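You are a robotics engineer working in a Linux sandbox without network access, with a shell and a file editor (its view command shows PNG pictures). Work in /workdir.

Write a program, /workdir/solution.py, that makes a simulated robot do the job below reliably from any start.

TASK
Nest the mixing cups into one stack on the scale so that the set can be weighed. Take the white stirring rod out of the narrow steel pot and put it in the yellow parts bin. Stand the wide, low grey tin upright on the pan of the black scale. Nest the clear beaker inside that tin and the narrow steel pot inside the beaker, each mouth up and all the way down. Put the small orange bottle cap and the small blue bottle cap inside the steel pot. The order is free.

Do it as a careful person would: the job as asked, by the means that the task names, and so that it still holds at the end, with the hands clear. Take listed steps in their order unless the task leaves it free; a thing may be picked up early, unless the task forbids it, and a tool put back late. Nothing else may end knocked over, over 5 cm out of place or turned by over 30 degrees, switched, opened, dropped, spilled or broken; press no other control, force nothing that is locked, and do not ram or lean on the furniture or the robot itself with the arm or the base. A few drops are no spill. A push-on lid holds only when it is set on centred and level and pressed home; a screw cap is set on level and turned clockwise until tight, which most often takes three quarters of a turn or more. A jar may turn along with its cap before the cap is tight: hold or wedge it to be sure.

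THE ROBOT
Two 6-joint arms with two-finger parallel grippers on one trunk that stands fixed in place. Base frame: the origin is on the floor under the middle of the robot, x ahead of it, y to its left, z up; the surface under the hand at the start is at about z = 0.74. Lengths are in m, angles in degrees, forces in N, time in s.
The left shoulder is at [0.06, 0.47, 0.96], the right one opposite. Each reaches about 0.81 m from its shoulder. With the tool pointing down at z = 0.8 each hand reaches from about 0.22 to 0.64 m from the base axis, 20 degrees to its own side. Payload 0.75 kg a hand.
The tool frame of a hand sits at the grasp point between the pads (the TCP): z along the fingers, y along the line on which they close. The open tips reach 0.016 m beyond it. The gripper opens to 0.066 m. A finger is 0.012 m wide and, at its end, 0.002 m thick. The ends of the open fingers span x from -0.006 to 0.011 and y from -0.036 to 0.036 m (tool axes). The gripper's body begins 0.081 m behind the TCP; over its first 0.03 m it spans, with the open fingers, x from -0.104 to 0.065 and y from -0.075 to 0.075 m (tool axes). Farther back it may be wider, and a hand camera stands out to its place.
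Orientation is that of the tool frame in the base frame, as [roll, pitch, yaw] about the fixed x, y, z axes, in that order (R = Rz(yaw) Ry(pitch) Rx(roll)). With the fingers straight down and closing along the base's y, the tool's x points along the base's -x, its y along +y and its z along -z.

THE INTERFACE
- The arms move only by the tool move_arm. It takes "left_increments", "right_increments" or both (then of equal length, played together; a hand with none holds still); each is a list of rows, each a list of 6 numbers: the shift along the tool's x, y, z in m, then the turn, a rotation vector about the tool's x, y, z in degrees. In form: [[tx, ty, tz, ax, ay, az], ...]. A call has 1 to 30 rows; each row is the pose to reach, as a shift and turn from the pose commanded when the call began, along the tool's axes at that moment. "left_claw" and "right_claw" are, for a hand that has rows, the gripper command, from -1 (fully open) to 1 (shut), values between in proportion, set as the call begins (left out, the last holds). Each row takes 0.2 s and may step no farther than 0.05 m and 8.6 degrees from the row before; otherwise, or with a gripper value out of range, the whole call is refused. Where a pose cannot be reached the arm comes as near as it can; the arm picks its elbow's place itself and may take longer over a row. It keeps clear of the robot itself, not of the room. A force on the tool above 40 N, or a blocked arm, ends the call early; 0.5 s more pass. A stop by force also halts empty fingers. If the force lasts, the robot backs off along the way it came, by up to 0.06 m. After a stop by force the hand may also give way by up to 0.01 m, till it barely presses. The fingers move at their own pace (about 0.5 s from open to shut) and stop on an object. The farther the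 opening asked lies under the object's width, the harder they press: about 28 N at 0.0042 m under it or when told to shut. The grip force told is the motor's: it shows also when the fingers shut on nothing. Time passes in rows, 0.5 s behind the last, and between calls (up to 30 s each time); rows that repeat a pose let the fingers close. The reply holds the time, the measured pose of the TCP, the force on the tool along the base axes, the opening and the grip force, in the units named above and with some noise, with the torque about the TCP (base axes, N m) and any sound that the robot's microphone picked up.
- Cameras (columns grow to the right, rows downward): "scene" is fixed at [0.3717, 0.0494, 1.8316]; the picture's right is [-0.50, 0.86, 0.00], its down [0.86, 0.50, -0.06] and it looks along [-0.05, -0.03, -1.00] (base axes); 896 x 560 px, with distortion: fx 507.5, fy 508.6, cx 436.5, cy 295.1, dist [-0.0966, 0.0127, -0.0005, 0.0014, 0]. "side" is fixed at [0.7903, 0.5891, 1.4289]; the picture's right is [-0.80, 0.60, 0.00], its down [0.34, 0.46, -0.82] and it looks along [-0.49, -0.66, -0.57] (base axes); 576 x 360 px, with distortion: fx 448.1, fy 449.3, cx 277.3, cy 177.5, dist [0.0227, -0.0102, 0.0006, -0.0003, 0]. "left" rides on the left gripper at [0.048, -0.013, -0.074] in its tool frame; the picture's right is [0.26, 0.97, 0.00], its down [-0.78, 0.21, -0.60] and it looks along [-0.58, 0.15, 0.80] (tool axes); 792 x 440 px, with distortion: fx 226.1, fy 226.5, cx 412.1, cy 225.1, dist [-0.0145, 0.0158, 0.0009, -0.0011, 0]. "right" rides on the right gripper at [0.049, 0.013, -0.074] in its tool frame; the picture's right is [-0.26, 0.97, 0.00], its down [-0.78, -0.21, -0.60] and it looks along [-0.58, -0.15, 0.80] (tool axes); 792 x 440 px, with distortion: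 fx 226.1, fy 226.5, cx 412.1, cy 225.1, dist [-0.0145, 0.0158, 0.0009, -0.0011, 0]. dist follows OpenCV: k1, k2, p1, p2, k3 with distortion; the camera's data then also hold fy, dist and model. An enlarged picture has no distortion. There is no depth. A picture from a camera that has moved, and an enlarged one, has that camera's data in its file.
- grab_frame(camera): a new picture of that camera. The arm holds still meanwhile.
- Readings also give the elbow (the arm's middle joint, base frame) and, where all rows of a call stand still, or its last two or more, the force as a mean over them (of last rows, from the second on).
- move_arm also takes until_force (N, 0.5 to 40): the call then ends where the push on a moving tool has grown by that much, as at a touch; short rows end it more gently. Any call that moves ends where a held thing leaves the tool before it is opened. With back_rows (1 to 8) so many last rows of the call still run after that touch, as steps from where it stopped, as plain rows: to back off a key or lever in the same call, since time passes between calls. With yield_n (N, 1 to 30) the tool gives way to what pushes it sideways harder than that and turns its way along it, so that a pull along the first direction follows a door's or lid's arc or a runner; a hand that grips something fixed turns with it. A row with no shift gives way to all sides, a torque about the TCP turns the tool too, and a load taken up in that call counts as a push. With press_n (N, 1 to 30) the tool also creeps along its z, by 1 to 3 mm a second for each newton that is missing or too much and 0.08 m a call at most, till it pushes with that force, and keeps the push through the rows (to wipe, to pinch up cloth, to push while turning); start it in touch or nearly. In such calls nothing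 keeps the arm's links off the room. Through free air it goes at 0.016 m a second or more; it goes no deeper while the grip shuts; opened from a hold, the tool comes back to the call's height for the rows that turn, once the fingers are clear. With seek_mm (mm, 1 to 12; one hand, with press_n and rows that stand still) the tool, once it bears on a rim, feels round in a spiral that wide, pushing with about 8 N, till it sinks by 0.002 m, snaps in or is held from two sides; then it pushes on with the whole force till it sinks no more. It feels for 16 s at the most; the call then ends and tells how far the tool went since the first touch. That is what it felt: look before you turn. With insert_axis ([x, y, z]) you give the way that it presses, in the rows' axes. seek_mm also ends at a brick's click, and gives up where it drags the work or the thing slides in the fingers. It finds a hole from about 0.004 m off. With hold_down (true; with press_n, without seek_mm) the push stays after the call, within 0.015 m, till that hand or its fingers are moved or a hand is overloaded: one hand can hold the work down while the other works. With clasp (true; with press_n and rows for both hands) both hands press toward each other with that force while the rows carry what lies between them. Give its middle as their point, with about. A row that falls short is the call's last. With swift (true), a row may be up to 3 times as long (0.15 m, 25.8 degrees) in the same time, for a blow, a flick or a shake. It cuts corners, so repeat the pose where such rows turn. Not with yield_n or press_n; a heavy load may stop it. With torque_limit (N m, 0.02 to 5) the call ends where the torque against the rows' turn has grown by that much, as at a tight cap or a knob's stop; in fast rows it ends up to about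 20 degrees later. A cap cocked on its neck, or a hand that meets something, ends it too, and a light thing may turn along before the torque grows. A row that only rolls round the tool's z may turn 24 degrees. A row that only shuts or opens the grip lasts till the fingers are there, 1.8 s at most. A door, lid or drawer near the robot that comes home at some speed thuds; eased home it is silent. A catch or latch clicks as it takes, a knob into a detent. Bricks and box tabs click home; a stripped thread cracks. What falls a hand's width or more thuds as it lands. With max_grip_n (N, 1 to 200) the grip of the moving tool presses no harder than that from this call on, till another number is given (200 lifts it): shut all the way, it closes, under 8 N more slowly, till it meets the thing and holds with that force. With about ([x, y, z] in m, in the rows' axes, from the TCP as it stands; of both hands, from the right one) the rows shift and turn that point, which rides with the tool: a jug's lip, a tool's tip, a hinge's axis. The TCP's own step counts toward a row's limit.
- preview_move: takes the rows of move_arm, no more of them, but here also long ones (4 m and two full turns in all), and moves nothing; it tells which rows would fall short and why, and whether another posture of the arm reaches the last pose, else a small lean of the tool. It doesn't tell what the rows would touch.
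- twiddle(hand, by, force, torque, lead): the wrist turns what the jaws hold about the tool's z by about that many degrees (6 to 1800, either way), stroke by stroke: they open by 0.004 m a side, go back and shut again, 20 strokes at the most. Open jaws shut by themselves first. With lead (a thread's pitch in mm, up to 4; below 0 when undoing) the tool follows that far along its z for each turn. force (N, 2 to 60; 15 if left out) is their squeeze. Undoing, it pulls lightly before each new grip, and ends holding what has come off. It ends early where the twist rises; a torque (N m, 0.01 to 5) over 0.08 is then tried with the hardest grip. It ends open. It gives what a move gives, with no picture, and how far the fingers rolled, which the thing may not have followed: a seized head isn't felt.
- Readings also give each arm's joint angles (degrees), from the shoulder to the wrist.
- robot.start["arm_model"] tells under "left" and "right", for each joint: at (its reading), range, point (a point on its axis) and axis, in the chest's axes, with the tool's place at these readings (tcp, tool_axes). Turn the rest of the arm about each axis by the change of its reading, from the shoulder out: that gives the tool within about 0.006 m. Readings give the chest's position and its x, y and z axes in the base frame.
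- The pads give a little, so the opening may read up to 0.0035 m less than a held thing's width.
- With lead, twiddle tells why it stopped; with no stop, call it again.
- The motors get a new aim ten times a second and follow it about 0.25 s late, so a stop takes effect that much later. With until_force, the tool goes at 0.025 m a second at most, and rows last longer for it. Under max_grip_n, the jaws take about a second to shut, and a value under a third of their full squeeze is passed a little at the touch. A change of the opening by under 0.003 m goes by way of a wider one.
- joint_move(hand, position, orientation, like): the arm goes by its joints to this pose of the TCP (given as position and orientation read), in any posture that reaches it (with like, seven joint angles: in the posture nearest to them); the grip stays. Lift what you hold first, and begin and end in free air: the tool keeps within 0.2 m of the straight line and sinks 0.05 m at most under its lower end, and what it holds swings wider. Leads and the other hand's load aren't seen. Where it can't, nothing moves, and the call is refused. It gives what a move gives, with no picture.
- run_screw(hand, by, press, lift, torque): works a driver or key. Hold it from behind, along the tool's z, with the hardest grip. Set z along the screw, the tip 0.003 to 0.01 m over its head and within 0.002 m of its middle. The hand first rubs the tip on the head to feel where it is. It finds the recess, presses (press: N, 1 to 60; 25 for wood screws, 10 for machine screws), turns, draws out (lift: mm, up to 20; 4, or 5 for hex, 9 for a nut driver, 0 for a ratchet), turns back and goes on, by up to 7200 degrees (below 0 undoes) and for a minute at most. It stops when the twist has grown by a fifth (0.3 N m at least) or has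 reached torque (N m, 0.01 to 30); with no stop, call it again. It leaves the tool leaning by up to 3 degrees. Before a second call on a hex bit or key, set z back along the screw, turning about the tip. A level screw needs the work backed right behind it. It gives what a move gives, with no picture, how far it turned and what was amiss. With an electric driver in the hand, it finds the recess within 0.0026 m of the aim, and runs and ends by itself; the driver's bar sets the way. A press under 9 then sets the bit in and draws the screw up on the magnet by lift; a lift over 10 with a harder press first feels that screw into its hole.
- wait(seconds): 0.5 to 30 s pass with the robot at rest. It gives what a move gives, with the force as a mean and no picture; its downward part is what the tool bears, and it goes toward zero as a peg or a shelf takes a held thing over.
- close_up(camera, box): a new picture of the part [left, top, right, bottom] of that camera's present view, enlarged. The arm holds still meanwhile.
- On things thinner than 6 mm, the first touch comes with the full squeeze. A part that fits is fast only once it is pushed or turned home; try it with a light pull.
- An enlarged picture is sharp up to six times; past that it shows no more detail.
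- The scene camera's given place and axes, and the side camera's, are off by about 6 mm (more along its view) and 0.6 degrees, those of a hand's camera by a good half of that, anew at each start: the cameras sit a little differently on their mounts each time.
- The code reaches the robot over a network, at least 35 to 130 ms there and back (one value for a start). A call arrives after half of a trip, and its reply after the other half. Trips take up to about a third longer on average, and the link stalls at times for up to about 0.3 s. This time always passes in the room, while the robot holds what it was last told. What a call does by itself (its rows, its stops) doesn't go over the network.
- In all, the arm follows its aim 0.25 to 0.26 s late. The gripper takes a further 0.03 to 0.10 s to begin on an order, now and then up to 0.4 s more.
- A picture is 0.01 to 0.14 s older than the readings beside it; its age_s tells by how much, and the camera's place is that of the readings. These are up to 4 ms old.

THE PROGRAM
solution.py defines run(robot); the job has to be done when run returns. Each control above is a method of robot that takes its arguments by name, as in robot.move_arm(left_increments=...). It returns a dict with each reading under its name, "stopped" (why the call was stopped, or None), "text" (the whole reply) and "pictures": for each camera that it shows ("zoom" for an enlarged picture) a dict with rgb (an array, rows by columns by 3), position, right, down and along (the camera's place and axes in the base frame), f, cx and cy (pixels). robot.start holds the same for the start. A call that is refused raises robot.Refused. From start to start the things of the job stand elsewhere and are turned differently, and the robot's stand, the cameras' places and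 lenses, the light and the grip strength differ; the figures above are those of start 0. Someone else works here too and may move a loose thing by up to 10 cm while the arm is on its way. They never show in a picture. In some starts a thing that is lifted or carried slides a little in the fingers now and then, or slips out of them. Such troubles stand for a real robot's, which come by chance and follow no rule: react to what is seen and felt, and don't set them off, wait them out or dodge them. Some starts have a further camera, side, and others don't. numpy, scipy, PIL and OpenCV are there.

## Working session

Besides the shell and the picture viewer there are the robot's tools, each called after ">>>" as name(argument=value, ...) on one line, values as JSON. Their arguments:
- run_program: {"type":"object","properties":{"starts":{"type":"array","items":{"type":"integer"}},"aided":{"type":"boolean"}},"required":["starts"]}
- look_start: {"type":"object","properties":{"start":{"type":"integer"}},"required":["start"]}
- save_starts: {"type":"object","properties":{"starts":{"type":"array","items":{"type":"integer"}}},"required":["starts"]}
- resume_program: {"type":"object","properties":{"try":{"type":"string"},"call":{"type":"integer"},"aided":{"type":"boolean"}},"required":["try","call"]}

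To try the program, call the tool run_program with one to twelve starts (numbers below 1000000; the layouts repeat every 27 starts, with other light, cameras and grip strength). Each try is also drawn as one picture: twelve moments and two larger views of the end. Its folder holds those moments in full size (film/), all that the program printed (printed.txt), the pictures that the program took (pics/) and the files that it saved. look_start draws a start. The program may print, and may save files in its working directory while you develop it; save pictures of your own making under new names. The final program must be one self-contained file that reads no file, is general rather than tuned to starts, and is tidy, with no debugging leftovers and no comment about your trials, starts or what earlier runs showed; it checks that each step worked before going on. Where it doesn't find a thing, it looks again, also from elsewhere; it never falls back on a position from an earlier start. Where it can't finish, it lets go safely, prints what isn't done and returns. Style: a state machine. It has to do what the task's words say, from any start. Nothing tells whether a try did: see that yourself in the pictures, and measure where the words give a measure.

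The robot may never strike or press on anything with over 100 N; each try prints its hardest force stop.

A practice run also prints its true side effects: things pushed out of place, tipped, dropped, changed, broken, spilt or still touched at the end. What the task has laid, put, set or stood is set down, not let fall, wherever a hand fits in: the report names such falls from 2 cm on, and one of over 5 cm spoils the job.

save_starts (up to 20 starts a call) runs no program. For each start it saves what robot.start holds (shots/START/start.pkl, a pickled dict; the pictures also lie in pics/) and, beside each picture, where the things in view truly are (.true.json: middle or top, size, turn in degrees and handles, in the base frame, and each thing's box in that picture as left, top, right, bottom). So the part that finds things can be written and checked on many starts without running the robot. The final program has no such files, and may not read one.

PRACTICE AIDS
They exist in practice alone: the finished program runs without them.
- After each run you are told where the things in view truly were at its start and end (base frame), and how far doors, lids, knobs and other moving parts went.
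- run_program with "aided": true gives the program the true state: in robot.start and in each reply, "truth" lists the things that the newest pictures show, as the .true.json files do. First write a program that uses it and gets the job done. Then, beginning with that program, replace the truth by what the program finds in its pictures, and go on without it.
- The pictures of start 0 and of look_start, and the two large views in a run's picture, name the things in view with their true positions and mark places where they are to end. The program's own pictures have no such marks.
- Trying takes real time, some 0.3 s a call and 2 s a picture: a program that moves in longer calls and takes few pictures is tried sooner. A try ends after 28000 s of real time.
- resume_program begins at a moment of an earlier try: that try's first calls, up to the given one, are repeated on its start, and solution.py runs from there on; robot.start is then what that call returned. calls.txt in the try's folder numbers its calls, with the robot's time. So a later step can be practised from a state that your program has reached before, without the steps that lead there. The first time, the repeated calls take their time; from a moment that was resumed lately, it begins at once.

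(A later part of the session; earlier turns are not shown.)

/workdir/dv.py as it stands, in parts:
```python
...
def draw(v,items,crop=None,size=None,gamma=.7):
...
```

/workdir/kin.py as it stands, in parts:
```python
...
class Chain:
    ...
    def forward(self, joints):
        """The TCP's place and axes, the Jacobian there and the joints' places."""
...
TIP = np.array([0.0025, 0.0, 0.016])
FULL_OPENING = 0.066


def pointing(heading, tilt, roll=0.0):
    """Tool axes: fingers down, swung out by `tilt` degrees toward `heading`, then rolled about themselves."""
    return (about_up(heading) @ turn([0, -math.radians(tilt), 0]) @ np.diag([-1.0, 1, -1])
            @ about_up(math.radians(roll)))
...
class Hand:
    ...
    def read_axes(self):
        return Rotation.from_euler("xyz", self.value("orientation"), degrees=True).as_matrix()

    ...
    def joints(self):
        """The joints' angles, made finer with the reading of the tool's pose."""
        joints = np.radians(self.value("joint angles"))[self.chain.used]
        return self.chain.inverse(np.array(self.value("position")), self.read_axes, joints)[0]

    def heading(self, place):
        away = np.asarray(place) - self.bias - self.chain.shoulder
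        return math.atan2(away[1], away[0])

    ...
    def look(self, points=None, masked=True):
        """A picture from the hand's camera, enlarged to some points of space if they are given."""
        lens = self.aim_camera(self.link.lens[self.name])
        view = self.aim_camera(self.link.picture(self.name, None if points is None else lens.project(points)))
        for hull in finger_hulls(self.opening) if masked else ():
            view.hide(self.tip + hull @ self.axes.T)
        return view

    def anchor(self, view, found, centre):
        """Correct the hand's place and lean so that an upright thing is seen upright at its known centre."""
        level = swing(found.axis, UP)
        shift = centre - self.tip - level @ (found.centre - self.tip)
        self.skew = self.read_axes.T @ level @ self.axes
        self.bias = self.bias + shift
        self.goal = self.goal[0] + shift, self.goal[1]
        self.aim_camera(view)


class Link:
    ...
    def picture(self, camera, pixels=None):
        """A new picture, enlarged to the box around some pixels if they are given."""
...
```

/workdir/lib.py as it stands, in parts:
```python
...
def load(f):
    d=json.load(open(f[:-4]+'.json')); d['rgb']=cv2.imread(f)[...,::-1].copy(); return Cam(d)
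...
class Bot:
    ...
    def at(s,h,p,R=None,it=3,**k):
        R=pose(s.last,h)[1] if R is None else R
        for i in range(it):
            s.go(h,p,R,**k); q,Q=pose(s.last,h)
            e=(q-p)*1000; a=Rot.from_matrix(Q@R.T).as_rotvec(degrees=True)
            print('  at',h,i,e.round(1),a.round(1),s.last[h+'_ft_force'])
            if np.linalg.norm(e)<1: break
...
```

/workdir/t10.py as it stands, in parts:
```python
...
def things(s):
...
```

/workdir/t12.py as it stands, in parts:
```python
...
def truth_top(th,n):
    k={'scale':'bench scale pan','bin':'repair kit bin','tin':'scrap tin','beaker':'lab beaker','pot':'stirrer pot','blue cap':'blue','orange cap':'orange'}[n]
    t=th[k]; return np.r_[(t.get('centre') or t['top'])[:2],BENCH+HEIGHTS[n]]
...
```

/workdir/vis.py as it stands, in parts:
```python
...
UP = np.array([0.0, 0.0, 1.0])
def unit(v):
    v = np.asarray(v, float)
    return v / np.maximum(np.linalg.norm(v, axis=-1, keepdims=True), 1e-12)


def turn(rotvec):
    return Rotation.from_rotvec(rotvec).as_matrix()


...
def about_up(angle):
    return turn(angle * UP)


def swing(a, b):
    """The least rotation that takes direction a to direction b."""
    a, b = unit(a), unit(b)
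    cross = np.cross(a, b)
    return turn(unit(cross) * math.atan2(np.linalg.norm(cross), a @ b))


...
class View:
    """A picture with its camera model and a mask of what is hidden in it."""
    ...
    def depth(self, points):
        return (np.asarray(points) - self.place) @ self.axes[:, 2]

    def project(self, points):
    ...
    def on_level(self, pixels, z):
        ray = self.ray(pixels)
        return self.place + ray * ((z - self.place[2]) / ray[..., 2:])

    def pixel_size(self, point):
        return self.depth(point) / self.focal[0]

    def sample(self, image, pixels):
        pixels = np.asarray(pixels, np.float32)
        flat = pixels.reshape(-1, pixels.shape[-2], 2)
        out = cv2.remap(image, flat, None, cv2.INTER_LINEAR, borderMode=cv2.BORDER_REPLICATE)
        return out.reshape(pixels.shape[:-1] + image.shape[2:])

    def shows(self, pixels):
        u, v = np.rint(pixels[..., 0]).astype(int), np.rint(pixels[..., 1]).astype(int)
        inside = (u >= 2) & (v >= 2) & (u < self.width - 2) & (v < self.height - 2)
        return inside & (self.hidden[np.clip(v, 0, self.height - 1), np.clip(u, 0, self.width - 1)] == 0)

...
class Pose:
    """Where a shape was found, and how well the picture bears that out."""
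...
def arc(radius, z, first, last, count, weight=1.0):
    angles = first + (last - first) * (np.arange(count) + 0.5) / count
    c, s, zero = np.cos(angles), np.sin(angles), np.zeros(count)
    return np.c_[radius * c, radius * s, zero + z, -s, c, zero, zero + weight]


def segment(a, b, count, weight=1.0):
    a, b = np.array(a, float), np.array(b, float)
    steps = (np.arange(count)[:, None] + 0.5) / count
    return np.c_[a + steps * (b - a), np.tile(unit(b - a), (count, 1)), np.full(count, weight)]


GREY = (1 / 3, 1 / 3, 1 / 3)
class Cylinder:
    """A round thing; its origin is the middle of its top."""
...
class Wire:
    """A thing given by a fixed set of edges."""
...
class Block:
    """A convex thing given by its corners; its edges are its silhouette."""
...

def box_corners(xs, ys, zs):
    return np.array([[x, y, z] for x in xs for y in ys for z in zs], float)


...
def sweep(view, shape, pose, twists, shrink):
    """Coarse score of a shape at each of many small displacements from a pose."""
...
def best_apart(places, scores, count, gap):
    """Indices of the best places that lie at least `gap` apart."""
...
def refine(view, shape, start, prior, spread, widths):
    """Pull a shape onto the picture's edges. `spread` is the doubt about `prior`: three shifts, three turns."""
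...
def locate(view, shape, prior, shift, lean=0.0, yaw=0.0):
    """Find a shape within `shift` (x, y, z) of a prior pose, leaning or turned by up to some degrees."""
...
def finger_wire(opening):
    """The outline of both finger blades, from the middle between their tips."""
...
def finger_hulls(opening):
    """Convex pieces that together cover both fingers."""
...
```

View /workdir/v/m.png

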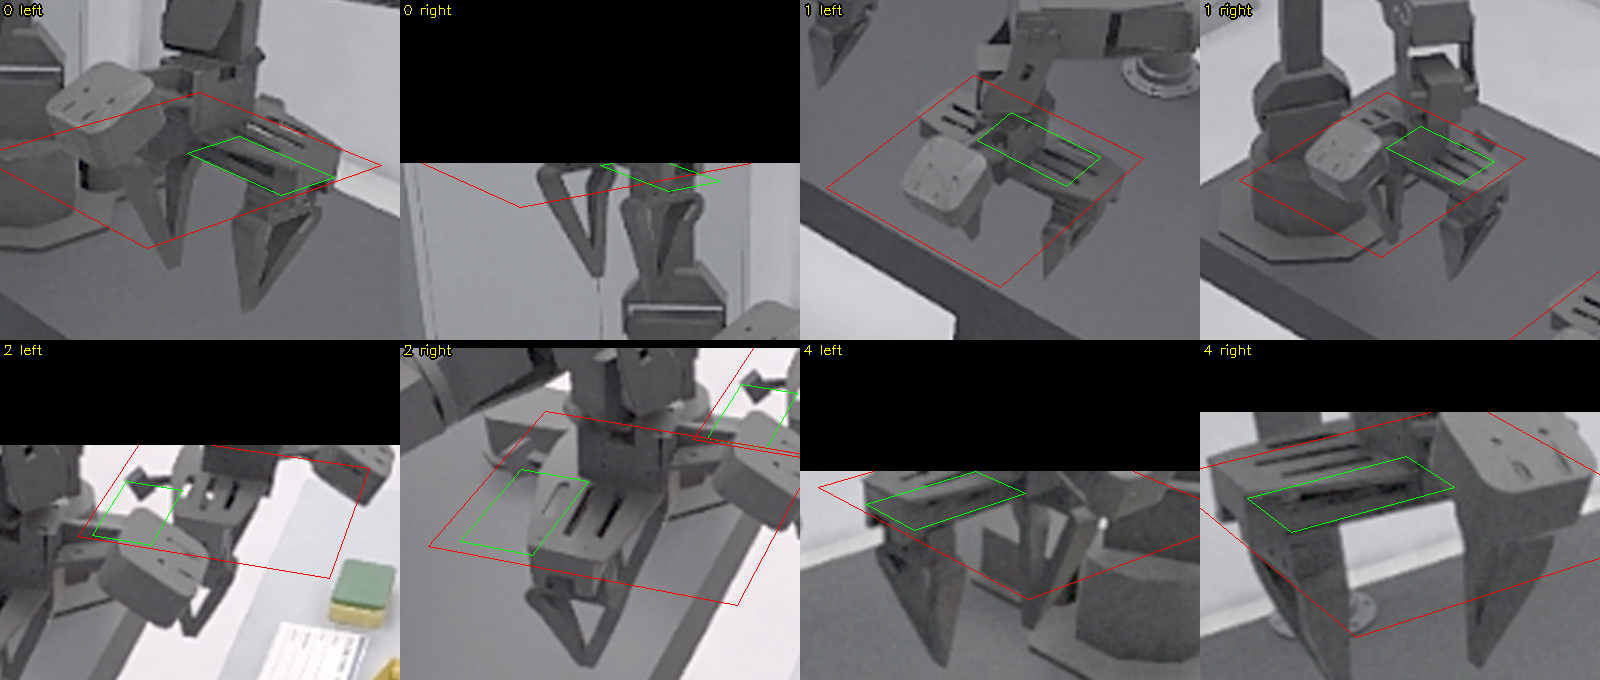

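```bash
cd /workdir; mkdir -p old; cp vis.py kin.py things.py old/
python - <<'E'
s=open('vis.py').read()
s=s.replace('''def box_corners(xs, ys, zs):''','''class Pair:
    """A round thing with a second one nested in it, at a known offset."""

    def __init__(self, outer, inner, offset):
        self.outer, self.inner, self.offset = outer, inner, offset
        self.size, self.mix = outer.size, outer.mix
        self.corners = np.vstack([outer.corners, inner.corners + offset])

    def edges(self, eye):
        rim = np.vstack([arc(radius, z, 0, 2 * np.pi, 60) for radius, z in self.inner.rings])
        return np.vstack([self.outer.edges(eye), rim + np.r_[self.offset, 0, 0, 0, 0]])


def box_corners(xs, ys, zs):''')
open('vis.py','w').write(s)
s=open('kin.py').read()
s=s.replace('''    def heading(self, place):''','''    def hulls(self):
        """Convex pieces that together cover the arm and its gripper."""
        _, _, _, points = self.chain.forward(self.joints())
        bones = [points[1], points[2], points[4], self.tip - self.bias - 0.11 * self.read_axes[:, 2]]
        cube = box_corners(*[(-0.04, 0.04)] * 3) + self.bias
        parts = [box_corners(xs, ys, (-back, -back - 0.045)) for xs, ys, back in BODY] + finger_hulls(self.opening)
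        return ([np.vstack([a + cube, b + cube]) for a, b in zip(bones, bones[1:])]
                + [self.tip + part @ self.read_axes.T for part in parts])

    def stretch(self, place, axes):
        """How far the wrist is from the shoulder at a pose."""
        return np.linalg.norm(place - self.bias - axes @ (TIP + [0, 0, 0.2]) - self.chain.shoulder)

    def heading(self, place):''')
s=s.replace('''FULL_OPENING = 0.066
''','''FULL_OPENING = 0.066
STRETCH = 0.578
# The gripper's rail, motor and camera: their x and y spans and how far behind the fingertips they begin.
BODY = [((-0.036, 0.036), (-0.075, 0.075), 0.097), ((-0.104, -0.03), (-0.028, 0.028), 0.097),
        ((0.035, 0.066), (-0.03, 0.03), 0.082)]
''')
s=s.replace('''    def anchor(self, view, found, centre):
        """Correct the hand's place and lean so that an upright thing is seen upright at its known centre."""
        level = swing(found.axis, UP)
''','''    def calibrate(self):
        """Measure where the open fingers are in the hand's own camera."""
        around = np.array([[x, y, z] for x, z in ((0.015, 0.005), (-0.03, -0.03)) for y in (-0.045, 0.045)])
        view = self.look(self.tip + around @ self.axes.T, masked=False)
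        found = locate(view, finger_wire(self.opening), Pose(self.tip, self.axes), [0.012] * 3)
        if found.support > 0.35:
            self.eye_to_tip = self.axes.T @ (found.centre - view.place)

    def anchor(self, view, found, known):
        """Correct the hand's place and lean so that a thing is seen at its known pose."""
        level, centre = swing(found.axis, known.axis), known.centre
''')
open('kin.py','w').write(s)
E
cat > things.py <<'E'
from kin import *
BENCH = 0.74
AREA = np.array([[0.19, -0.52], [0.68, 0.44]])
WARMTH = (0.5, 0.2, -0.7)
VESSELS = ("tin", "beaker", "pot")
CAPS = ("blue cap", "orange cap")
HOST = {"rod": "bin", "tin": "scale", "beaker": "tin", "blue cap": "pot", "orange cap": "pot", "pot": "beaker"}


def scale_wire():
    """The scale's top and its display, from the middle of its pan."""
    parts = []
    for quarter, (x, y) in enumerate([(0.074, 0.067), (-0.11, 0.067), (-0.11, -0.067), (0.074, -0.067)]):
        parts.append(arc(0.018, 0, quarter * np.pi / 2, (quarter + 1) * np.pi / 2, 4) + [x, y, 0, 0, 0, 0, 0])
    parts += [segment((-0.11, y, 0), (0.074, y, 0), 22) for y in (-0.085, 0.085)]
    parts += [segment((x, -0.067, 0), (x, 0.067, 0), 16) for x in (-0.128, 0.092)]
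    parts += [segment((x, -0.03, 0), (x, 0.03, 0), 8) for x in (-0.118, -0.092)]
    parts += [segment((-0.118, y, 0), (-0.092, y, 0), 4) for y in (-0.03, 0.03)]
    return Wire(parts, 0.085)


SHAPES = {
    "scale": scale_wire(),
    "bin": Block(np.vstack([box_corners((-0.116, 0.116), (-0.075, 0.075), [0]),
                            box_corners((-0.112, 0.112), (-0.069, 0.069), [-0.125])]), 0.1, WARMTH),
    "rod": Block(box_corners((-0.08, 0.08), (-0.006, 0.006), (-0.0025, 0.0025)), 0.03),
    "tin": Cylinder([(0.0445, -0.001), (0.0425, 0)], (0.044, 0.041), 0.06, 0.7),
    "beaker": Cylinder([(0.0355, -0.001), (0.0337, -0.001)], (0.035, 0.035), 0.095, 0.2),
    "pot": Cylinder([(0.0315, 0), (0.0285, 0)], (0.031, 0.031), 0.08, 0.7),
    **{cap: Cylinder([(0.018, -0.0005)], (0.018, 0.018), 0.016, 1.0, WARMTH) for cap in CAPS},
}
HEIGHT = {"scale": 0.018, "bin": 0.125, "rod": 0.0025, **{name: SHAPES[name].height for name in VESSELS + CAPS}}
FLOOR_DEPTH = {"scale": 0.0, "bin": 0.121, "tin": 0.056, "beaker": 0.092, "pot": 0.077}
ROD_LEAN = math.radians(30)


def level_grid(low, high, step, z):
    x, y = np.meshgrid(np.arange(low[0], high[0], step), np.arange(low[1], high[1], step), indexing="ij")
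    return np.stack([x, y, np.full_like(x, z)], -1)


def bench_white(view):
    """The colour of the bare bench in a picture."""
    pixels = view.project(level_grid((0.3, -0.4), (0.65, 0.4), 0.005, BENCH))
    colours = view.sample(view.rgb, pixels)[view.shows(pixels)].astype(float)
    colours = colours[np.ptp(colours, axis=1) <= np.percentile(np.ptp(colours, axis=1), 80)]
    return np.median(colours[colours.sum(1) >= np.percentile(colours.sum(1), 40)], 0)


def colour_mask(view, name, white):
    """Where a picture has the colour of the bin or of a cap."""
    red, green, blue = cv2.split(cv2.GaussianBlur(np.float32(view.rgb / white), (0, 0), 0.8))
    warmth = (red - blue) / (red + green + blue + 0.15)
    hue = (green - blue) / np.where(np.abs(red - blue) > 1e-3, red - blue, 1e-3)
    if name == "blue cap":
        return warmth < -0.07
    return (warmth > 0.1) & (hue > 0.35) & ((hue > 0.655) if name == "bin" else (hue < 0.67))


def blobs(view, mask, z):
    """The patches of a mask that lie over the work area, largest first: their places on a level and their areas."""
    _, _, stats, middles = cv2.connectedComponentsWithStats(np.uint8(mask & (view.hidden == 0)))
    found = []
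    for index in 1 + np.argsort(-stats[1:, cv2.CC_STAT_AREA])[:60]:
        place = view.on_level(middles[index], z)
        if (AREA[0] < place[:2]).all() and (place[:2] < AREA[1]).all() and view.depth(place) > 0:
            found.append((place, stats[index, cv2.CC_STAT_AREA] * view.pixel_size(place) ** 2))
    return found


def candidates(view, shape, z, attitudes, count, low=AREA[0], high=AREA[1]):
    """The likeliest poses of a shape whose origin lies on a level, by a coarse sweep over part of the bench."""
    step = shape.size / 12
    shrink = 2 ** int(np.clip(round(math.log2(step / abs(view.pixel_size(np.r_[(low + high) / 2, z])))), 0, 3))
    tile = level_grid((-0.08, -0.08), (0.08, 0.08), step, 0).reshape(-1, 3)
    places, scores, turned = [], [], []
    for middle in level_grid(low + 0.08, high + 0.07, 0.16, z).reshape(-1, 3):
        for axes in attitudes if view.depth(middle) > 0.05 else ():
            score = sweep(view, shape, Pose(middle, axes), np.c_[tile, 0 * tile], shrink)
            best = best_apart(tile, score, 3, 0.4 * shape.size)
            places += list(middle + tile[best])
            scores += list(score[best])
            turned += [axes] * len(best)
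    facing = np.array([axes[:, 0] + axes[:, 2] for axes in turned]) * 0.4 * shape.size
    return [Pose(places[i], turned[i])
            for i in best_apart(np.c_[places, facing], np.array(scores), count, 0.5 * shape.size)]


def best_of(poses):
    return max(poses, key=lambda pose: pose.score, default=None)


def stripe_contrast(view, starts, ends):
    """How much brighter than both of its flanks each of some lines in space is, over most of its length."""
    line = starts[:, None] + np.linspace(0, 1, 12)[:, None] * (ends - starts)[:, None]
    across = unit(np.cross((ends - starts)[:, None], line - view.place))
    tone = cv2.GaussianBlur(np.log(view.rgb[..., 2] + np.float32(8)), (0, 0),
                            0.001 / view.pixel_size(line.mean((0, 1))))
    left, middle, right = (view.sample(tone, view.project(line + k * across)) for k in (-0.009, 0, 0.009))
    contrast = np.where(view.shows(view.project(line)), middle - np.maximum(left, right), 0)
    return np.sort(contrast, 1)[:, 1:7].mean(1)


def leaning_rod(pot, azimuth):
    """The pose of the rod as it rests across the pot; its x axis points to its upper end."""
    axes = about_up(azimuth) @ turn([0, ROD_LEAN - np.pi / 2, 0]) @ turn([np.pi / 2, 0, 0])
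    return Pose(pot.centre + about_up(azimuth) @ [0.019, 0, -0.004], axes)


def lying_stripes(view, z, count):
    """The likeliest poses of the rod lying on a level: bright stripes of its width and length."""
    step, middle = 0.002, np.r_[AREA.mean(0), z]
    grid = level_grid((-0.52, -0.52), (0.52, 0.52), step, 0)
    tone = np.log(view.rgb[..., 2] + np.float32(8))
    found = []
    for angle in np.radians(np.arange(0, 180, 3)):
        places = middle + grid @ about_up(angle).T
        pixels = view.project(places)
        strip = cv2.blur(view.sample(tone, pixels), (2, 9))
        ridge = strip - np.maximum(np.roll(strip, 5, 1), np.roll(strip, -5, 1))
        ridge *= view.shows(pixels) & ((AREA[0] < places[..., :2]) & (places[..., :2] < AREA[1])).all(-1)
        ridge = np.clip(ridge, -0.05, 0.25)
        body = np.sort([np.roll(ridge, k, 0) for k in range(-32, 33, 8)], 0)[:5].mean(0)
        body -= np.maximum(np.maximum(np.roll(ridge, 48, 0), np.roll(ridge, -48, 0)), 0)
        best = np.unravel_index(body.argmax(), body.shape)
        found.append(Pose(places[best], about_up(angle)))
        found[-1].score = body[best]
    return [found[i] for i in best_apart(np.array([pose.centre for pose in found]),
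                                         np.array([pose.score for pose in found]), count, 0.03)]


class Bench:
    """What is known of the things: a pose for each one that was last seen, in the scene camera's frame."""

    def __init__(self):
        self.at = {}
        self.white = {}

    def local(self, name, points):
        return (points - self.at[name].centre) @ self.at[name].axes

    def beyond(self, name, points):
        """How far points lie outside the ground plan of a thing."""
        shape, local = SHAPES[name], self.local(name, points)[..., :2]
        if isinstance(shape, Cylinder):
            return np.linalg.norm(local, axis=-1) - shape.radius
        out = np.maximum(shape.corners[:, :2].min(0) - local, local - shape.corners[:, :2].max(0))
        return np.linalg.norm(np.maximum(out, 0), axis=-1) + np.minimum(out.max(-1), 0)

    def clearance(self, points, ignored):
        """The least distance from some points to the things; below zero inside one."""
        least = 1.0
        for name, pose in self.at.items():
            if name in ignored:
                continue
            if name == "rod":
                local = self.local(name, points)
                gaps = np.hypot(np.maximum(np.abs(local[:, 0]) - 0.08, 0), np.linalg.norm(local[:, 1:], axis=1)) - 0.006
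            else:
                side, above = self.beyond(name, points), points[:, 2] - pose.centre[2]
                gaps = np.hypot(np.maximum(side, 0), np.maximum(above, 0)) + np.minimum(np.maximum(side, above), 0)
            least = min(least, gaps.min())
        return least

    def carrier(self, name, place):
        """The innermost thing that a thing at this place stands on or in, if any."""
        order = ("scale", "bin") + VESSELS
        under = [other for other in order[:order.index(name) if name in order else None]
                 if other in self.at and self.beyond(other, place) < -0.005]
        return under[-1] if under else None

    def rest_height(self, name, place):
        """The height of a thing's origin when it rests at this place."""
        under = self.carrier(name, place)
        return HEIGHT[name] + (self.at[under].centre[2] - FLOOR_DEPTH[under] if under else BENCH)

    def settle(self, view, name, pose):
        """Keep a found pose, slid along the line of sight to where the thing can rest."""
        pixel = view.project(pose.centre)
        place = view.on_level(pixel, BENCH + HEIGHT[name])
        self.at[name] = Pose(view.on_level(pixel, self.rest_height(name, place)), pose.axes)

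    def is_in(self, name, host):
        return name in self.at and host in self.at and self.carrier(name, self.at[name].centre) == host

    def is_done(self, name):
        if not self.is_in(name, HOST[name]):
            return False
        if name == "tin":
            return np.abs(self.local("scale", self.at[name].centre)[:2]).max() < 0.028
        return name != "rod" or abs(self.at[name].axes[2, 0]) < 0.1

    def missing(self):
        return [name for name in SHAPES if name not in self.at]

    def around(self, name, pose, margin):
        """Points that frame a thing for an enlarged picture."""
        corners = pose.points(SHAPES[name].corners)
        return np.vstack([corners + margin * step for step in np.vstack([np.eye(3), -np.eye(3)])])

    def confirm(self, view, name):
        """Look for the scale or the bin near its known pose."""
        found = locate(view, SHAPES[name], self.at[name], [0.02, 0.02, 0.005], yaw=6)
        if found.support > 0.55 and found.seen > 0.25:
            self.settle(view, name, found)
            return True
        return False

    def survey(self, camera, afresh):
        """Find things with a camera, which gives a picture, enlarged to some points if asked.

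        With `afresh` every known place is doubted; otherwise only the missing things are looked for.
        """
        view = camera()
        self.white[camera] = white = bench_white(view)
        before = dict(self.at) if afresh else {}
        for name, find in (("scale", self.find_scale), ("bin", self.find_bin)):
            if name in before and not self.confirm(view, name):
                del self.at[name]
            if name not in self.at:
                find(view, white)
        for name in VESSELS + CAPS + ("rod",) if afresh else ():
            self.at.pop(name, None)
        self.find_vessels(camera, view, before)
        for name in CAPS:
            if name not in self.at:
                self.find_cap(camera, view, white, name)
        if "rod" not in self.at:
            self.find_rod(camera, view)

    def find_scale(self, view, _):
        shape, turns = SHAPES["scale"], [about_up(angle) for angle in np.radians(np.arange(-40, 41, 8))]
        found = best_of(locate(view, shape, pose, [0.008, 0.008, 0.008], yaw=6)
                        for pose in candidates(view, shape, BENCH + HEIGHT["scale"], turns, 3))
        if found.support > 0.55 and found.seen > 0.5:
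            self.settle(view, "scale", found)

    def find_bin(self, view, white):
        shape, turns = SHAPES["bin"], [about_up(angle) for angle in np.radians(np.arange(0, 180, 8))]
        top = BENCH + HEIGHT["bin"]
        found = best_of(locate(view, shape, pose, [0.01, 0.01, 0.004], yaw=6)
                        for place, area in blobs(view, colour_mask(view, "bin", white), top - 0.05)[:1] if area > 0.008
                        for pose in candidates(view, shape, top, turns, 2, place[:2] - 0.08, place[:2] + 0.07))
        if found and found.support > 0.5:
            self.settle(view, "bin", found)

    def fit_upright(self, view, name, place):
        """The best fit of an upright thing that is seen near a place."""
        pixel = view.project(place)
        guess = Pose(view.on_level(pixel, self.rest_height(name, place)))
        return locate(view, SHAPES[name], guess, [0.012, 0.012, 0.02])

    def find_vessels(self, camera, view, before):
        """Each one where it was, then anywhere on the bench, then inside the next wider one."""
        def try_at(place, names, least):
            zoom = camera(self.around("tin", Pose(place), 0.025))
            fits = {name: self.fit_upright(zoom, name, place) for name in names}
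            name = max(fits, key=lambda key: fits[key].score)
            if fits[name].score > least:
                self.settle(zoom, name, fits[name])

        def lacking():
            return [name for name in VESSELS if name not in self.at]

        for name in lacking():
            if name in before:
                try_at(before[name].centre, [name], 0.55)
        tried = []
        for name in lacking():
            for guess in candidates(view, SHAPES[name], BENCH + HEIGHT[name], [np.eye(3)], 6) if name in lacking() else ():
                taken = any(self.beyond(other, guess.centre) < 0 for other in VESSELS if other in self.at)
                if name in lacking() and not taken and all(np.linalg.norm(guess.centre[:2] - p) > 0.008 for p in tried):
                    tried.append(guess.centre[:2])
                    try_at(guess.centre, lacking(), 0.6)
        for name in lacking():
            for host in reversed(VESSELS[:VESSELS.index(name)]):
                if host in self.at and name not in self.at:
                    try_at(self.at[host].centre, [name], 0.7)

    def find_cap(self, camera, view, white, name):
        patches = blobs(view, colour_mask(view, name, white), BENCH + HEIGHT[name])
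        sized = sorted((abs(math.log(area / 0.0011)), index) for index, (_, area) in enumerate(patches))
        for place in [patches[index][0] for misfit, index in sized[:3] if misfit < 1.2]:
            if self.carrier(name, place) != "pot":
                zoom = camera(self.around(name, Pose(place), 0.025))
                found = self.fit_upright(zoom, name, place)
                if found.support > 0.55 and coloured_part(zoom, name, white, found, 0.015) > 0.7:
                    return self.settle(zoom, name, found)

    def find_rod(self, camera, view):
        """Leaning in the pot, or else lying anywhere."""
        if "pot" in self.at:
            zoom = camera(self.around("pot", self.at["pot"], 0.05))
            rods = [leaning_rod(self.at["pot"], azimuth) for azimuth in np.radians(np.arange(0, 360, 2))]
            contrast = stripe_contrast(zoom, *np.array([rod.points([[0.02, 0, 0], [0.074, 0, 0]]) for rod in rods])
                                       .transpose(1, 0, 2))
            if contrast.max() > 0.08:
                self.at["rod"] = rods[contrast.argmax()]
                return
        for guess in lying_stripes(view, BENCH + 0.008, 3):
            zoom = camera(self.around("rod", guess, 0.02))
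            found = locate(zoom, SHAPES["rod"], guess, [0.012, 0.012, 0.015], yaw=4)
            ends = found.points([[-0.074, 0, 0], [0.074, 0, 0]])
            if found.support > 0.4 and stripe_contrast(zoom, ends[:1], ends[1:])[0] > 0.05:
                return self.settle(zoom, "rod", found)


def coloured_part(view, name, white, pose, radius):
    """The share of a disc about a pose that has the colour of a thing."""
    disc = np.vstack([arc(radius * part, 0, 0, 2 * np.pi, int(40 * part))[:, :3] for part in (0.2, 0.4, 0.6, 0.8, 1)])
    pixels = view.project(pose.points(disc))
    shown = view.shows(pixels)
    return view.sample(np.float32(colour_mask(view, name, white)), pixels)[shown].sum() / max(shown.sum(), 1)
E
cat > t16.py <<'E'
from t10 import *
from things import *
import glob,time
from dv import draw
np.set_printoptions(suppress=True,precision=2,linewidth=200)
ims=[]
for d in sorted(glob.glob('runs/013_*')):
    out=pickle.load(open(d+'/out.pkl','rb')); s=int(d.split('start')[1]); th=things(s); B=Bench()
    for n,c,pic,_ in out[1:]:
        if np.linalg.norm(np.array(th['stirrer pot']['centre'][:2])-c[:2])<.04:
            v=View(pic); f=B.fit_upright(v,'pot',c); B.settle(v,'pot',f)
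            rods=[leaning_rod(B.at['pot'],a) for a in np.radians(np.arange(0,360,2))]
            ct=stripe_contrast(v,*np.array([r.points([[0.02,0,0],[.074,0,0]]) for r in rods]).transpose(1,0,2)); i=ct.argmax()
            print(s,'%.2f'%f.score,'az',i*2,ct[i-5:i+6],'other %.2f'%np.delete(ct,range(i-12,i+12)).max())
            ims.append(draw(v,[(SHAPES['pot'],B.at['pot']),(SHAPES['rod'],rods[i])],1.3,300)); break
    v=View(out[0][2]); t0=time.time(); print([(p.centre,round(float(p.score),3)) for p in lying_stripes(v,.748,3)],time.time()-t0)
    w=bench_white(v)
    for n in CAPS: print('  ',n,[(p[:2],round(a*1e3,2)) for p,a in blobs(v,colour_mask(v,n,w),.756) if a>2e-4])
grid(ims,6)
E
python t16.py
```

```text
11 0.78 az 176 [-0.54 -0.37 -0.16 -0.06  0.    0.02  0.02 -0.01 -0.05 -0.09 -0.11] other 0.01
[(array([0.45, 0.25, 0.75]), 0.124), (array([ 0.46, -0.46,  0.75]), 0.094), (array([0.46, 0.2 , 0.75]), 0.094)] 2.3785555362701416
   blue cap [(array([ 0.64, -0.05]), np.float64(5.94)), (array([ 0.3 , -0.17]), np.float64(1.14)), (array([ 0.39, -0.32]), np.float64(0.64)), (array([ 0.36, -0.36]), np.float64(0.54))]
   orange cap [(array([ 0.3 , -0.04]), np.float64(1.13)), (array([ 0.58, -0.51]), np.float64(0.46))]
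13 0.82 az 266 [-0.2  -0.18 -0.07 -0.01  0.13  0.21  0.18  0.09  0.03  0.04 -0.04] other 0.01
[(array([ 0.55, -0.41,  0.75]), 0.141), (array([0.62, 0.21, 0.75]), 0.102), (array([ 0.51, -0.41,  0.75]), 0.092)] 2.396362543106079
   blue cap [(array([0.67, 0.02]), np.float64(6.93)), (array([ 0.33, -0.1 ]), np.float64(0.99))]
   orange cap [(array([0.33, 0.03]), np.float64(1.07)), (array([ 0.56, -0.45]), np.float64(0.37))]
20 0.63 az 270 [-0.35 -0.11  0.15  0.2   0.26  0.36  0.36  0.14 -0.15 -0.3  -0.34] other -0.00
[(array([ 0.52, -0.42,  0.75]), 0.042), (array([0.57, 0.06, 0.75]), 0.037), (array([ 0.46, -0.42,  0.75]), 0.036)] 2.4129111766815186
   blue cap [(array([0.63, 0.07]), np.float64(6.79)), (array([ 0.28, -0.05]), np.float64(1.05)), (array([0.68, 0.36]), np.float64(0.31))]
   orange cap [(array([0.28, 0.08]), np.float64(1.1)), (array([ 0.53, -0.46]), np.float64(0.22))]
25 0.76 az 274 [-0.09 -0.01  0.01  0.05  0.15  0.21  0.19  0.08 -0.02 -0.08 -0.15] other 0.02
[(array([ 0.65, -0.5 ,  0.75]), 0.093), (array([0.35, 0.08, 0.75]), 0.059), (array([ 0.51, -0.43,  0.75]), 0.055)] 2.3804125785827637
   blue cap [(array([ 0.63, -0.02]), np.float64(6.39)), (array([ 0.29, -0.14]), np.float64(1.1))]
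   orange cap [(array([ 0.29, -0.01]), np.float64(1.13)), (array([ 0.58, -0.46]), np.float64(0.46))]
31 0.76 az 264 [-0.06 -0.05 -0.05 -0.02  0.05  0.12  0.07 -0.07 -0.18 -0.22 -0.23] other 0.06
[(array([ 0.56, -0.38,  0.75]), 0.25), (array([ 0.51, -0.39,  0.75]), 0.155), (array([ 0.48, -0.39,  0.75]), 0.042)] 2.386458158493042
   blue cap [(array([0.64, 0.05]), np.float64(1.72)), (array([ 0.32, -0.07]), np.float64(1.06)), (array([ 0.27, -0.22]), np.float64(0.26))]
   orange cap [(array([0.32, 0.06]), np.float64(1.13)), (array([ 0.55, -0.43]), np.float64(0.61)), (array([0.42, 0.32]), np.float64(0.28))]
9 0.75 az 268 [-0.26 -0.19 -0.14  0.01  0.21  0.32  0.2   0.06 -0.01 -0.06 -0.26] other -0.00
[(array([ 0.47, -0.4 ,  0.75]), 0.084), (array([0.6 , 0.06, 0.75]), 0.039), (array([0.38, 0.17, 0.75]), 0.034)] 2.3584678173065186
   blue cap [(array([0.66, 0.05]), np.float64(6.71)), (array([ 0.32, -0.06]), np.float64(0.96))]
   orange cap [(array([0.32, 0.06]), np.float64(1.09))]
```

View /workdir/v/m.png

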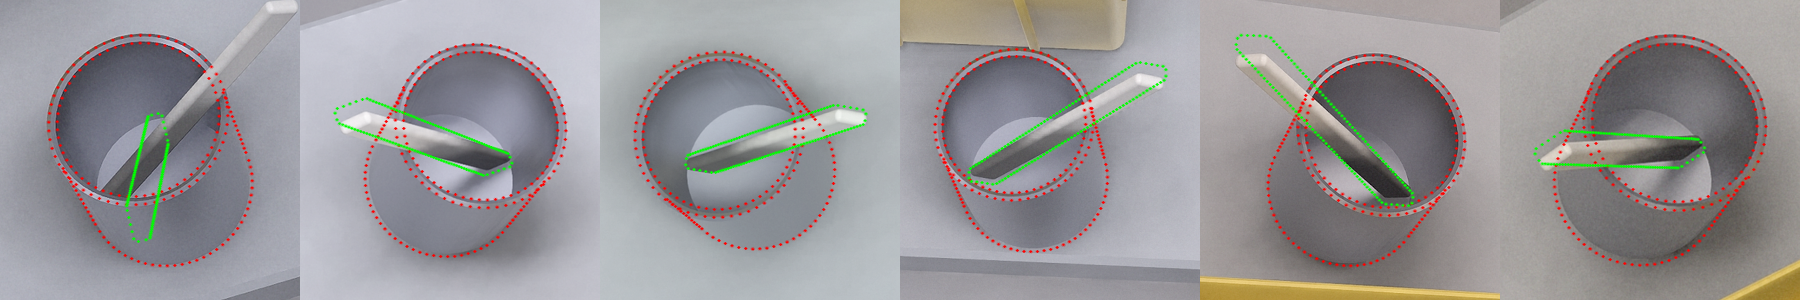

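```bash
cd /workdir; cat > t17.py <<'E'
from t10 import *
from things import *
import glob,time
from dv import draw
np.set_printoptions(suppress=True,precision=2,linewidth=200)
ims=[]
for d in sorted(glob.glob('runs/013_*')):
    out=pickle.load(open(d+'/out.pkl','rb')); s=int(d.split('start')[1]); th=things(s); B=Bench()
    for n,c,pic,_ in out[1:]:
        if np.linalg.norm(np.array(th['stirrer pot']['centre'][:2])-c[:2])<.04:
            v=View(pic); f=B.fit_upright(v,'pot',c); B.settle(v,'pot',f); t0=time.time()
            for mix in (GREY,(.8,.3,-.3)):
              sh=Block(box_corners((-0.078, 0.078), (-0.006, 0.006), (-0.0025, 0.0025)), 0.03,mix)
              az=np.arange(0,360,4); sp=np.r_[[.002]*3,[.03]*3]
              fs=[refine(v,sh,r,r,sp,[3,2.5,2,1.5,1.5]) for r in [leaning_rod(B.at['pot'],a) for a in np.radians(az)]]
              ct=np.array([f.score for f in fs]); i=ct.argmax(); ax=fs[i].axes[:,0]
              print(s,'az',az[i],'%.0f'%np.degrees(np.arctan2(ax[1],ax[0])),ct[i-4:i+5],'other %.2f'%np.delete(ct,np.arange(i-6,i+7)%90).max(),(fs[i].centre-B.at['pot'].centre)*1000,'%.1fs'%(time.time()-t0))
            ims.append(draw(v,[(SHAPES['pot'],B.at['pot']),(sh,fs[i])],1.3,300)); break
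grid(ims,6)
E
python t17.py
```

```text
11 az 272 -89 [0.29 0.33 0.33 0.54 0.57 0.37 0.35 0.33 0.25] other 0.57 [  0.52 -18.85  -4.72] 0.4s
11 az 160 160 [0.26 0.28 0.36 0.43 0.55 0.51 0.39 0.36 0.35] other 0.55 [-18.51   6.54  -4.54] 0.8s
13 az 272 -90 [0.35 0.36 0.39 0.59 0.63 0.4  0.36 0.37 0.32] other 0.47 [  0.34 -19.43  -4.48] 0.4s
13 az 272 -90 [0.33 0.35 0.38 0.56 0.61 0.38 0.34 0.34 0.31] other 0.45 [  0.27 -19.56  -4.47] 0.8s
20 az 268 -91 [0.29 0.26 0.28 0.36 0.61 0.49 0.4  0.36 0.3 ] other 0.36 [ -0.36 -19.4   -4.34] 0.4s
20 az 268 -91 [0.27 0.24 0.25 0.33 0.59 0.48 0.37 0.32 0.26] other 0.33 [ -0.38 -19.31  -4.37] 0.8s
25 az 268 -91 [0.27 0.26 0.27 0.31 0.56 0.55 0.37 0.32 0.33] other 0.45 [ -0.4  -19.18  -4.25] 0.4s
25 az 268 -91 [0.28 0.27 0.28 0.29 0.59 0.54 0.38 0.34 0.33] other 0.44 [ -0.44 -19.3   -4.18] 0.8s
31 az 268 -90 [0.31 0.31 0.34 0.31 0.64 0.5  0.39 0.39 0.35] other 0.46 [ -0.38 -18.85  -4.87] 0.4s
31 az 268 -91 [0.33 0.33 0.35 0.33 0.55 0.5  0.41 0.41 0.35] other 0.45 [ -0.82 -19.07  -4.56] 0.8s
9 az 272 -88 [0.3  0.31 0.31 0.48 0.58 0.39 0.29 0.3  0.36] other 0.42 [  0.1  -19.28  -4.52] 0.4s
9 az 272 -88 [0.31 0.34 0.31 0.46 0.58 0.39 0.3  0.3  0.38] other 0.40 [  0.07 -19.3   -4.56] 0.8s
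```

View /workdir/v/m.png

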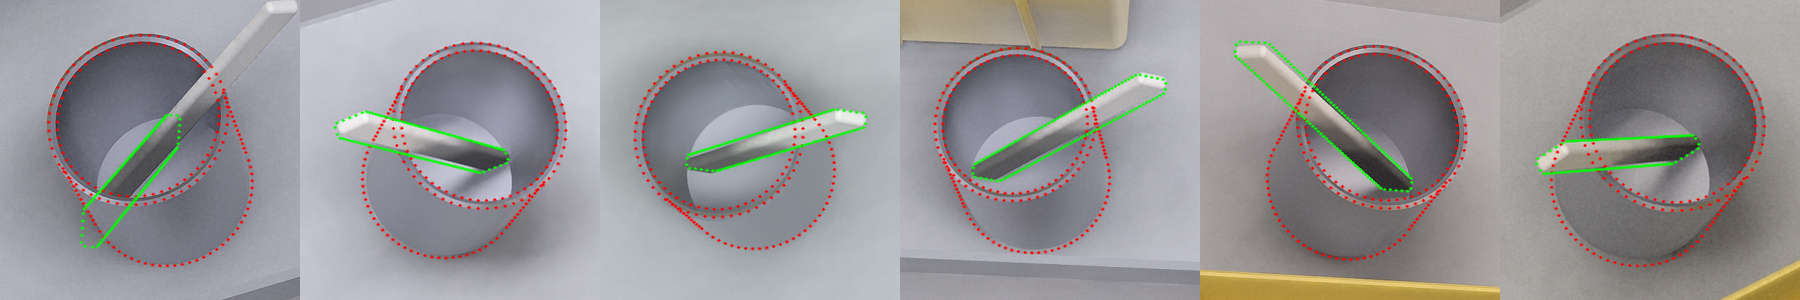

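```bash
cd /workdir; python - <<'E'
s=open('things.py').read()
a=s.index('def stripe_contrast'); b=s.index('def leaning_rod')
s=s[:a]+'''def whiteness(view, white, points):
    """How bright a picture is at some points of space, as a share of the bench's brightness."""
    return (view.sample(view.rgb, view.project(points)) / white).min(-1)


'''+s[b:]
a=s.index('    def find_rod('); b=s.index('def coloured_part')
s=s[:a]+'''    def find_rod(self, camera, view, white):
        """Leaning in the pot with its white end up, or else lying anywhere."""
        shape = SHAPES["rod"]
        if "pot" in self.at:
            zoom = camera(self.around("pot", self.at["pot"], 0.05))
            rests = [leaning_rod(self.at["pot"], azimuth) for azimuth in np.radians(np.arange(0, 360, 3))]
            fits = [refine(zoom, shape, rest, rest, np.repeat([0.002, 0.03], 3), [3, 2.5, 2, 1.5, 1.5]) for rest in rests]
            end = segment((0.066, 0, 0), (0.079, 0, 0), 6)[:, :3]
            found = best_of(fit for fit in fits if whiteness(zoom, white, fit.points(end)).max() > 1.0)
            if found and found.score > 0.45:
                self.at["rod"] = found
                return
        for guess in lying_stripes(view, BENCH + 0.008, 6):
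            zoom = camera(self.around("rod", guess, 0.02))
            found = locate(zoom, shape, guess, [0.012, 0.012, 0.015], yaw=4)
            line = found.points(segment((-0.075, 0, 0), (0.075, 0, 0), 20)[:, :3])
            if found.support > 0.5 and np.percentile(whiteness(zoom, white, line), 20) > 0.6:
                return self.settle(zoom, "rod", found)


'''+s[b:]
s=s.replace("self.find_rod(camera, view)","self.find_rod(camera, view, white)").replace("(-0.08, 0.08), (-0.006","(-0.079, 0.079), (-0.006")
open('things.py','w').write(s)
E
cat > t17.py <<'E'
from t10 import *
from things import *
import glob,time
np.set_printoptions(suppress=True,precision=2,linewidth=200)
for d in sorted(glob.glob('runs/013_*')):
    out=pickle.load(open(d+'/out.pkl','rb')); s=int(d.split('start')[1]); th=things(s); B=Bench(); w=bench_white(View(out[0][2]))
    for n,c,pic,_ in out[1:]:
        if np.linalg.norm(np.array(th['stirrer pot']['centre'][:2])-c[:2])<.04:
            v=View(pic); f=B.fit_upright(v,'pot',c); B.settle(v,'pot',f)
            rests=[leaning_rod(B.at['pot'],a) for a in np.radians(np.arange(0,360,3))]
            fs=sorted([refine(v,SHAPES['rod'],r,r,np.repeat([.002,.03],3),[3,2.5,2,1.5,1.5]) for r in rests],key=lambda p:-p.score)
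            end=segment((0.066,0,0),(.079,0,0),6)[:,:3]
            print(s,w,['%.0f %.2f w%.2f'%(np.degrees(np.arctan2(p.axes[1,0],p.axes[0,0])),p.score,whiteness(v,w,p.points(end)).max()) for p in fs[:7]]); break
E
python t17.py
```

```text
11 [150. 152. 164.] ['-90 0.73 w1.23', '162 0.54 w0.64', '-88 0.50 w1.27', '164 0.48 w0.64', '-94 0.48 w0.88', '157 0.44 w0.64', '159 0.42 w0.57']
13 [183. 185. 199.] ['-90 0.60 w1.19', '-92 0.55 w1.19', '-88 0.54 w0.97', '20 0.43 w0.91', '-49 0.42 w0.55', '-84 0.42 w0.83', '-55 0.40 w0.55']
20 [171. 179. 185.] ['-90 0.70 w1.21', '-92 0.55 w1.17', '-87 0.44 w1.20', '-84 0.39 w0.81', '-81 0.37 w0.84', '-96 0.37 w0.88', '135 0.36 w0.97']
25 [169. 170. 181.] ['-91 0.56 w1.25', '-88 0.54 w1.25', '156 0.43 w0.86', '159 0.42 w0.83', '-92 0.40 w0.85', '178 0.37 w0.67', '-85 0.35 w1.25']
31 [157. 150. 151.] ['-89 0.63 w1.14', '-90 0.51 w1.19', '17 0.46 w0.73', '-87 0.46 w0.77', '20 0.45 w0.79', '12 0.42 w0.68', '-84 0.41 w0.78']
9 [159. 155. 152.] ['-88 0.80 w1.20', '-88 0.60 w1.14', '-59 0.41 w0.51', '-85 0.39 w0.66', '-64 0.36 w0.52', '-58 0.36 w0.50', '32 0.36 w0.93']
```

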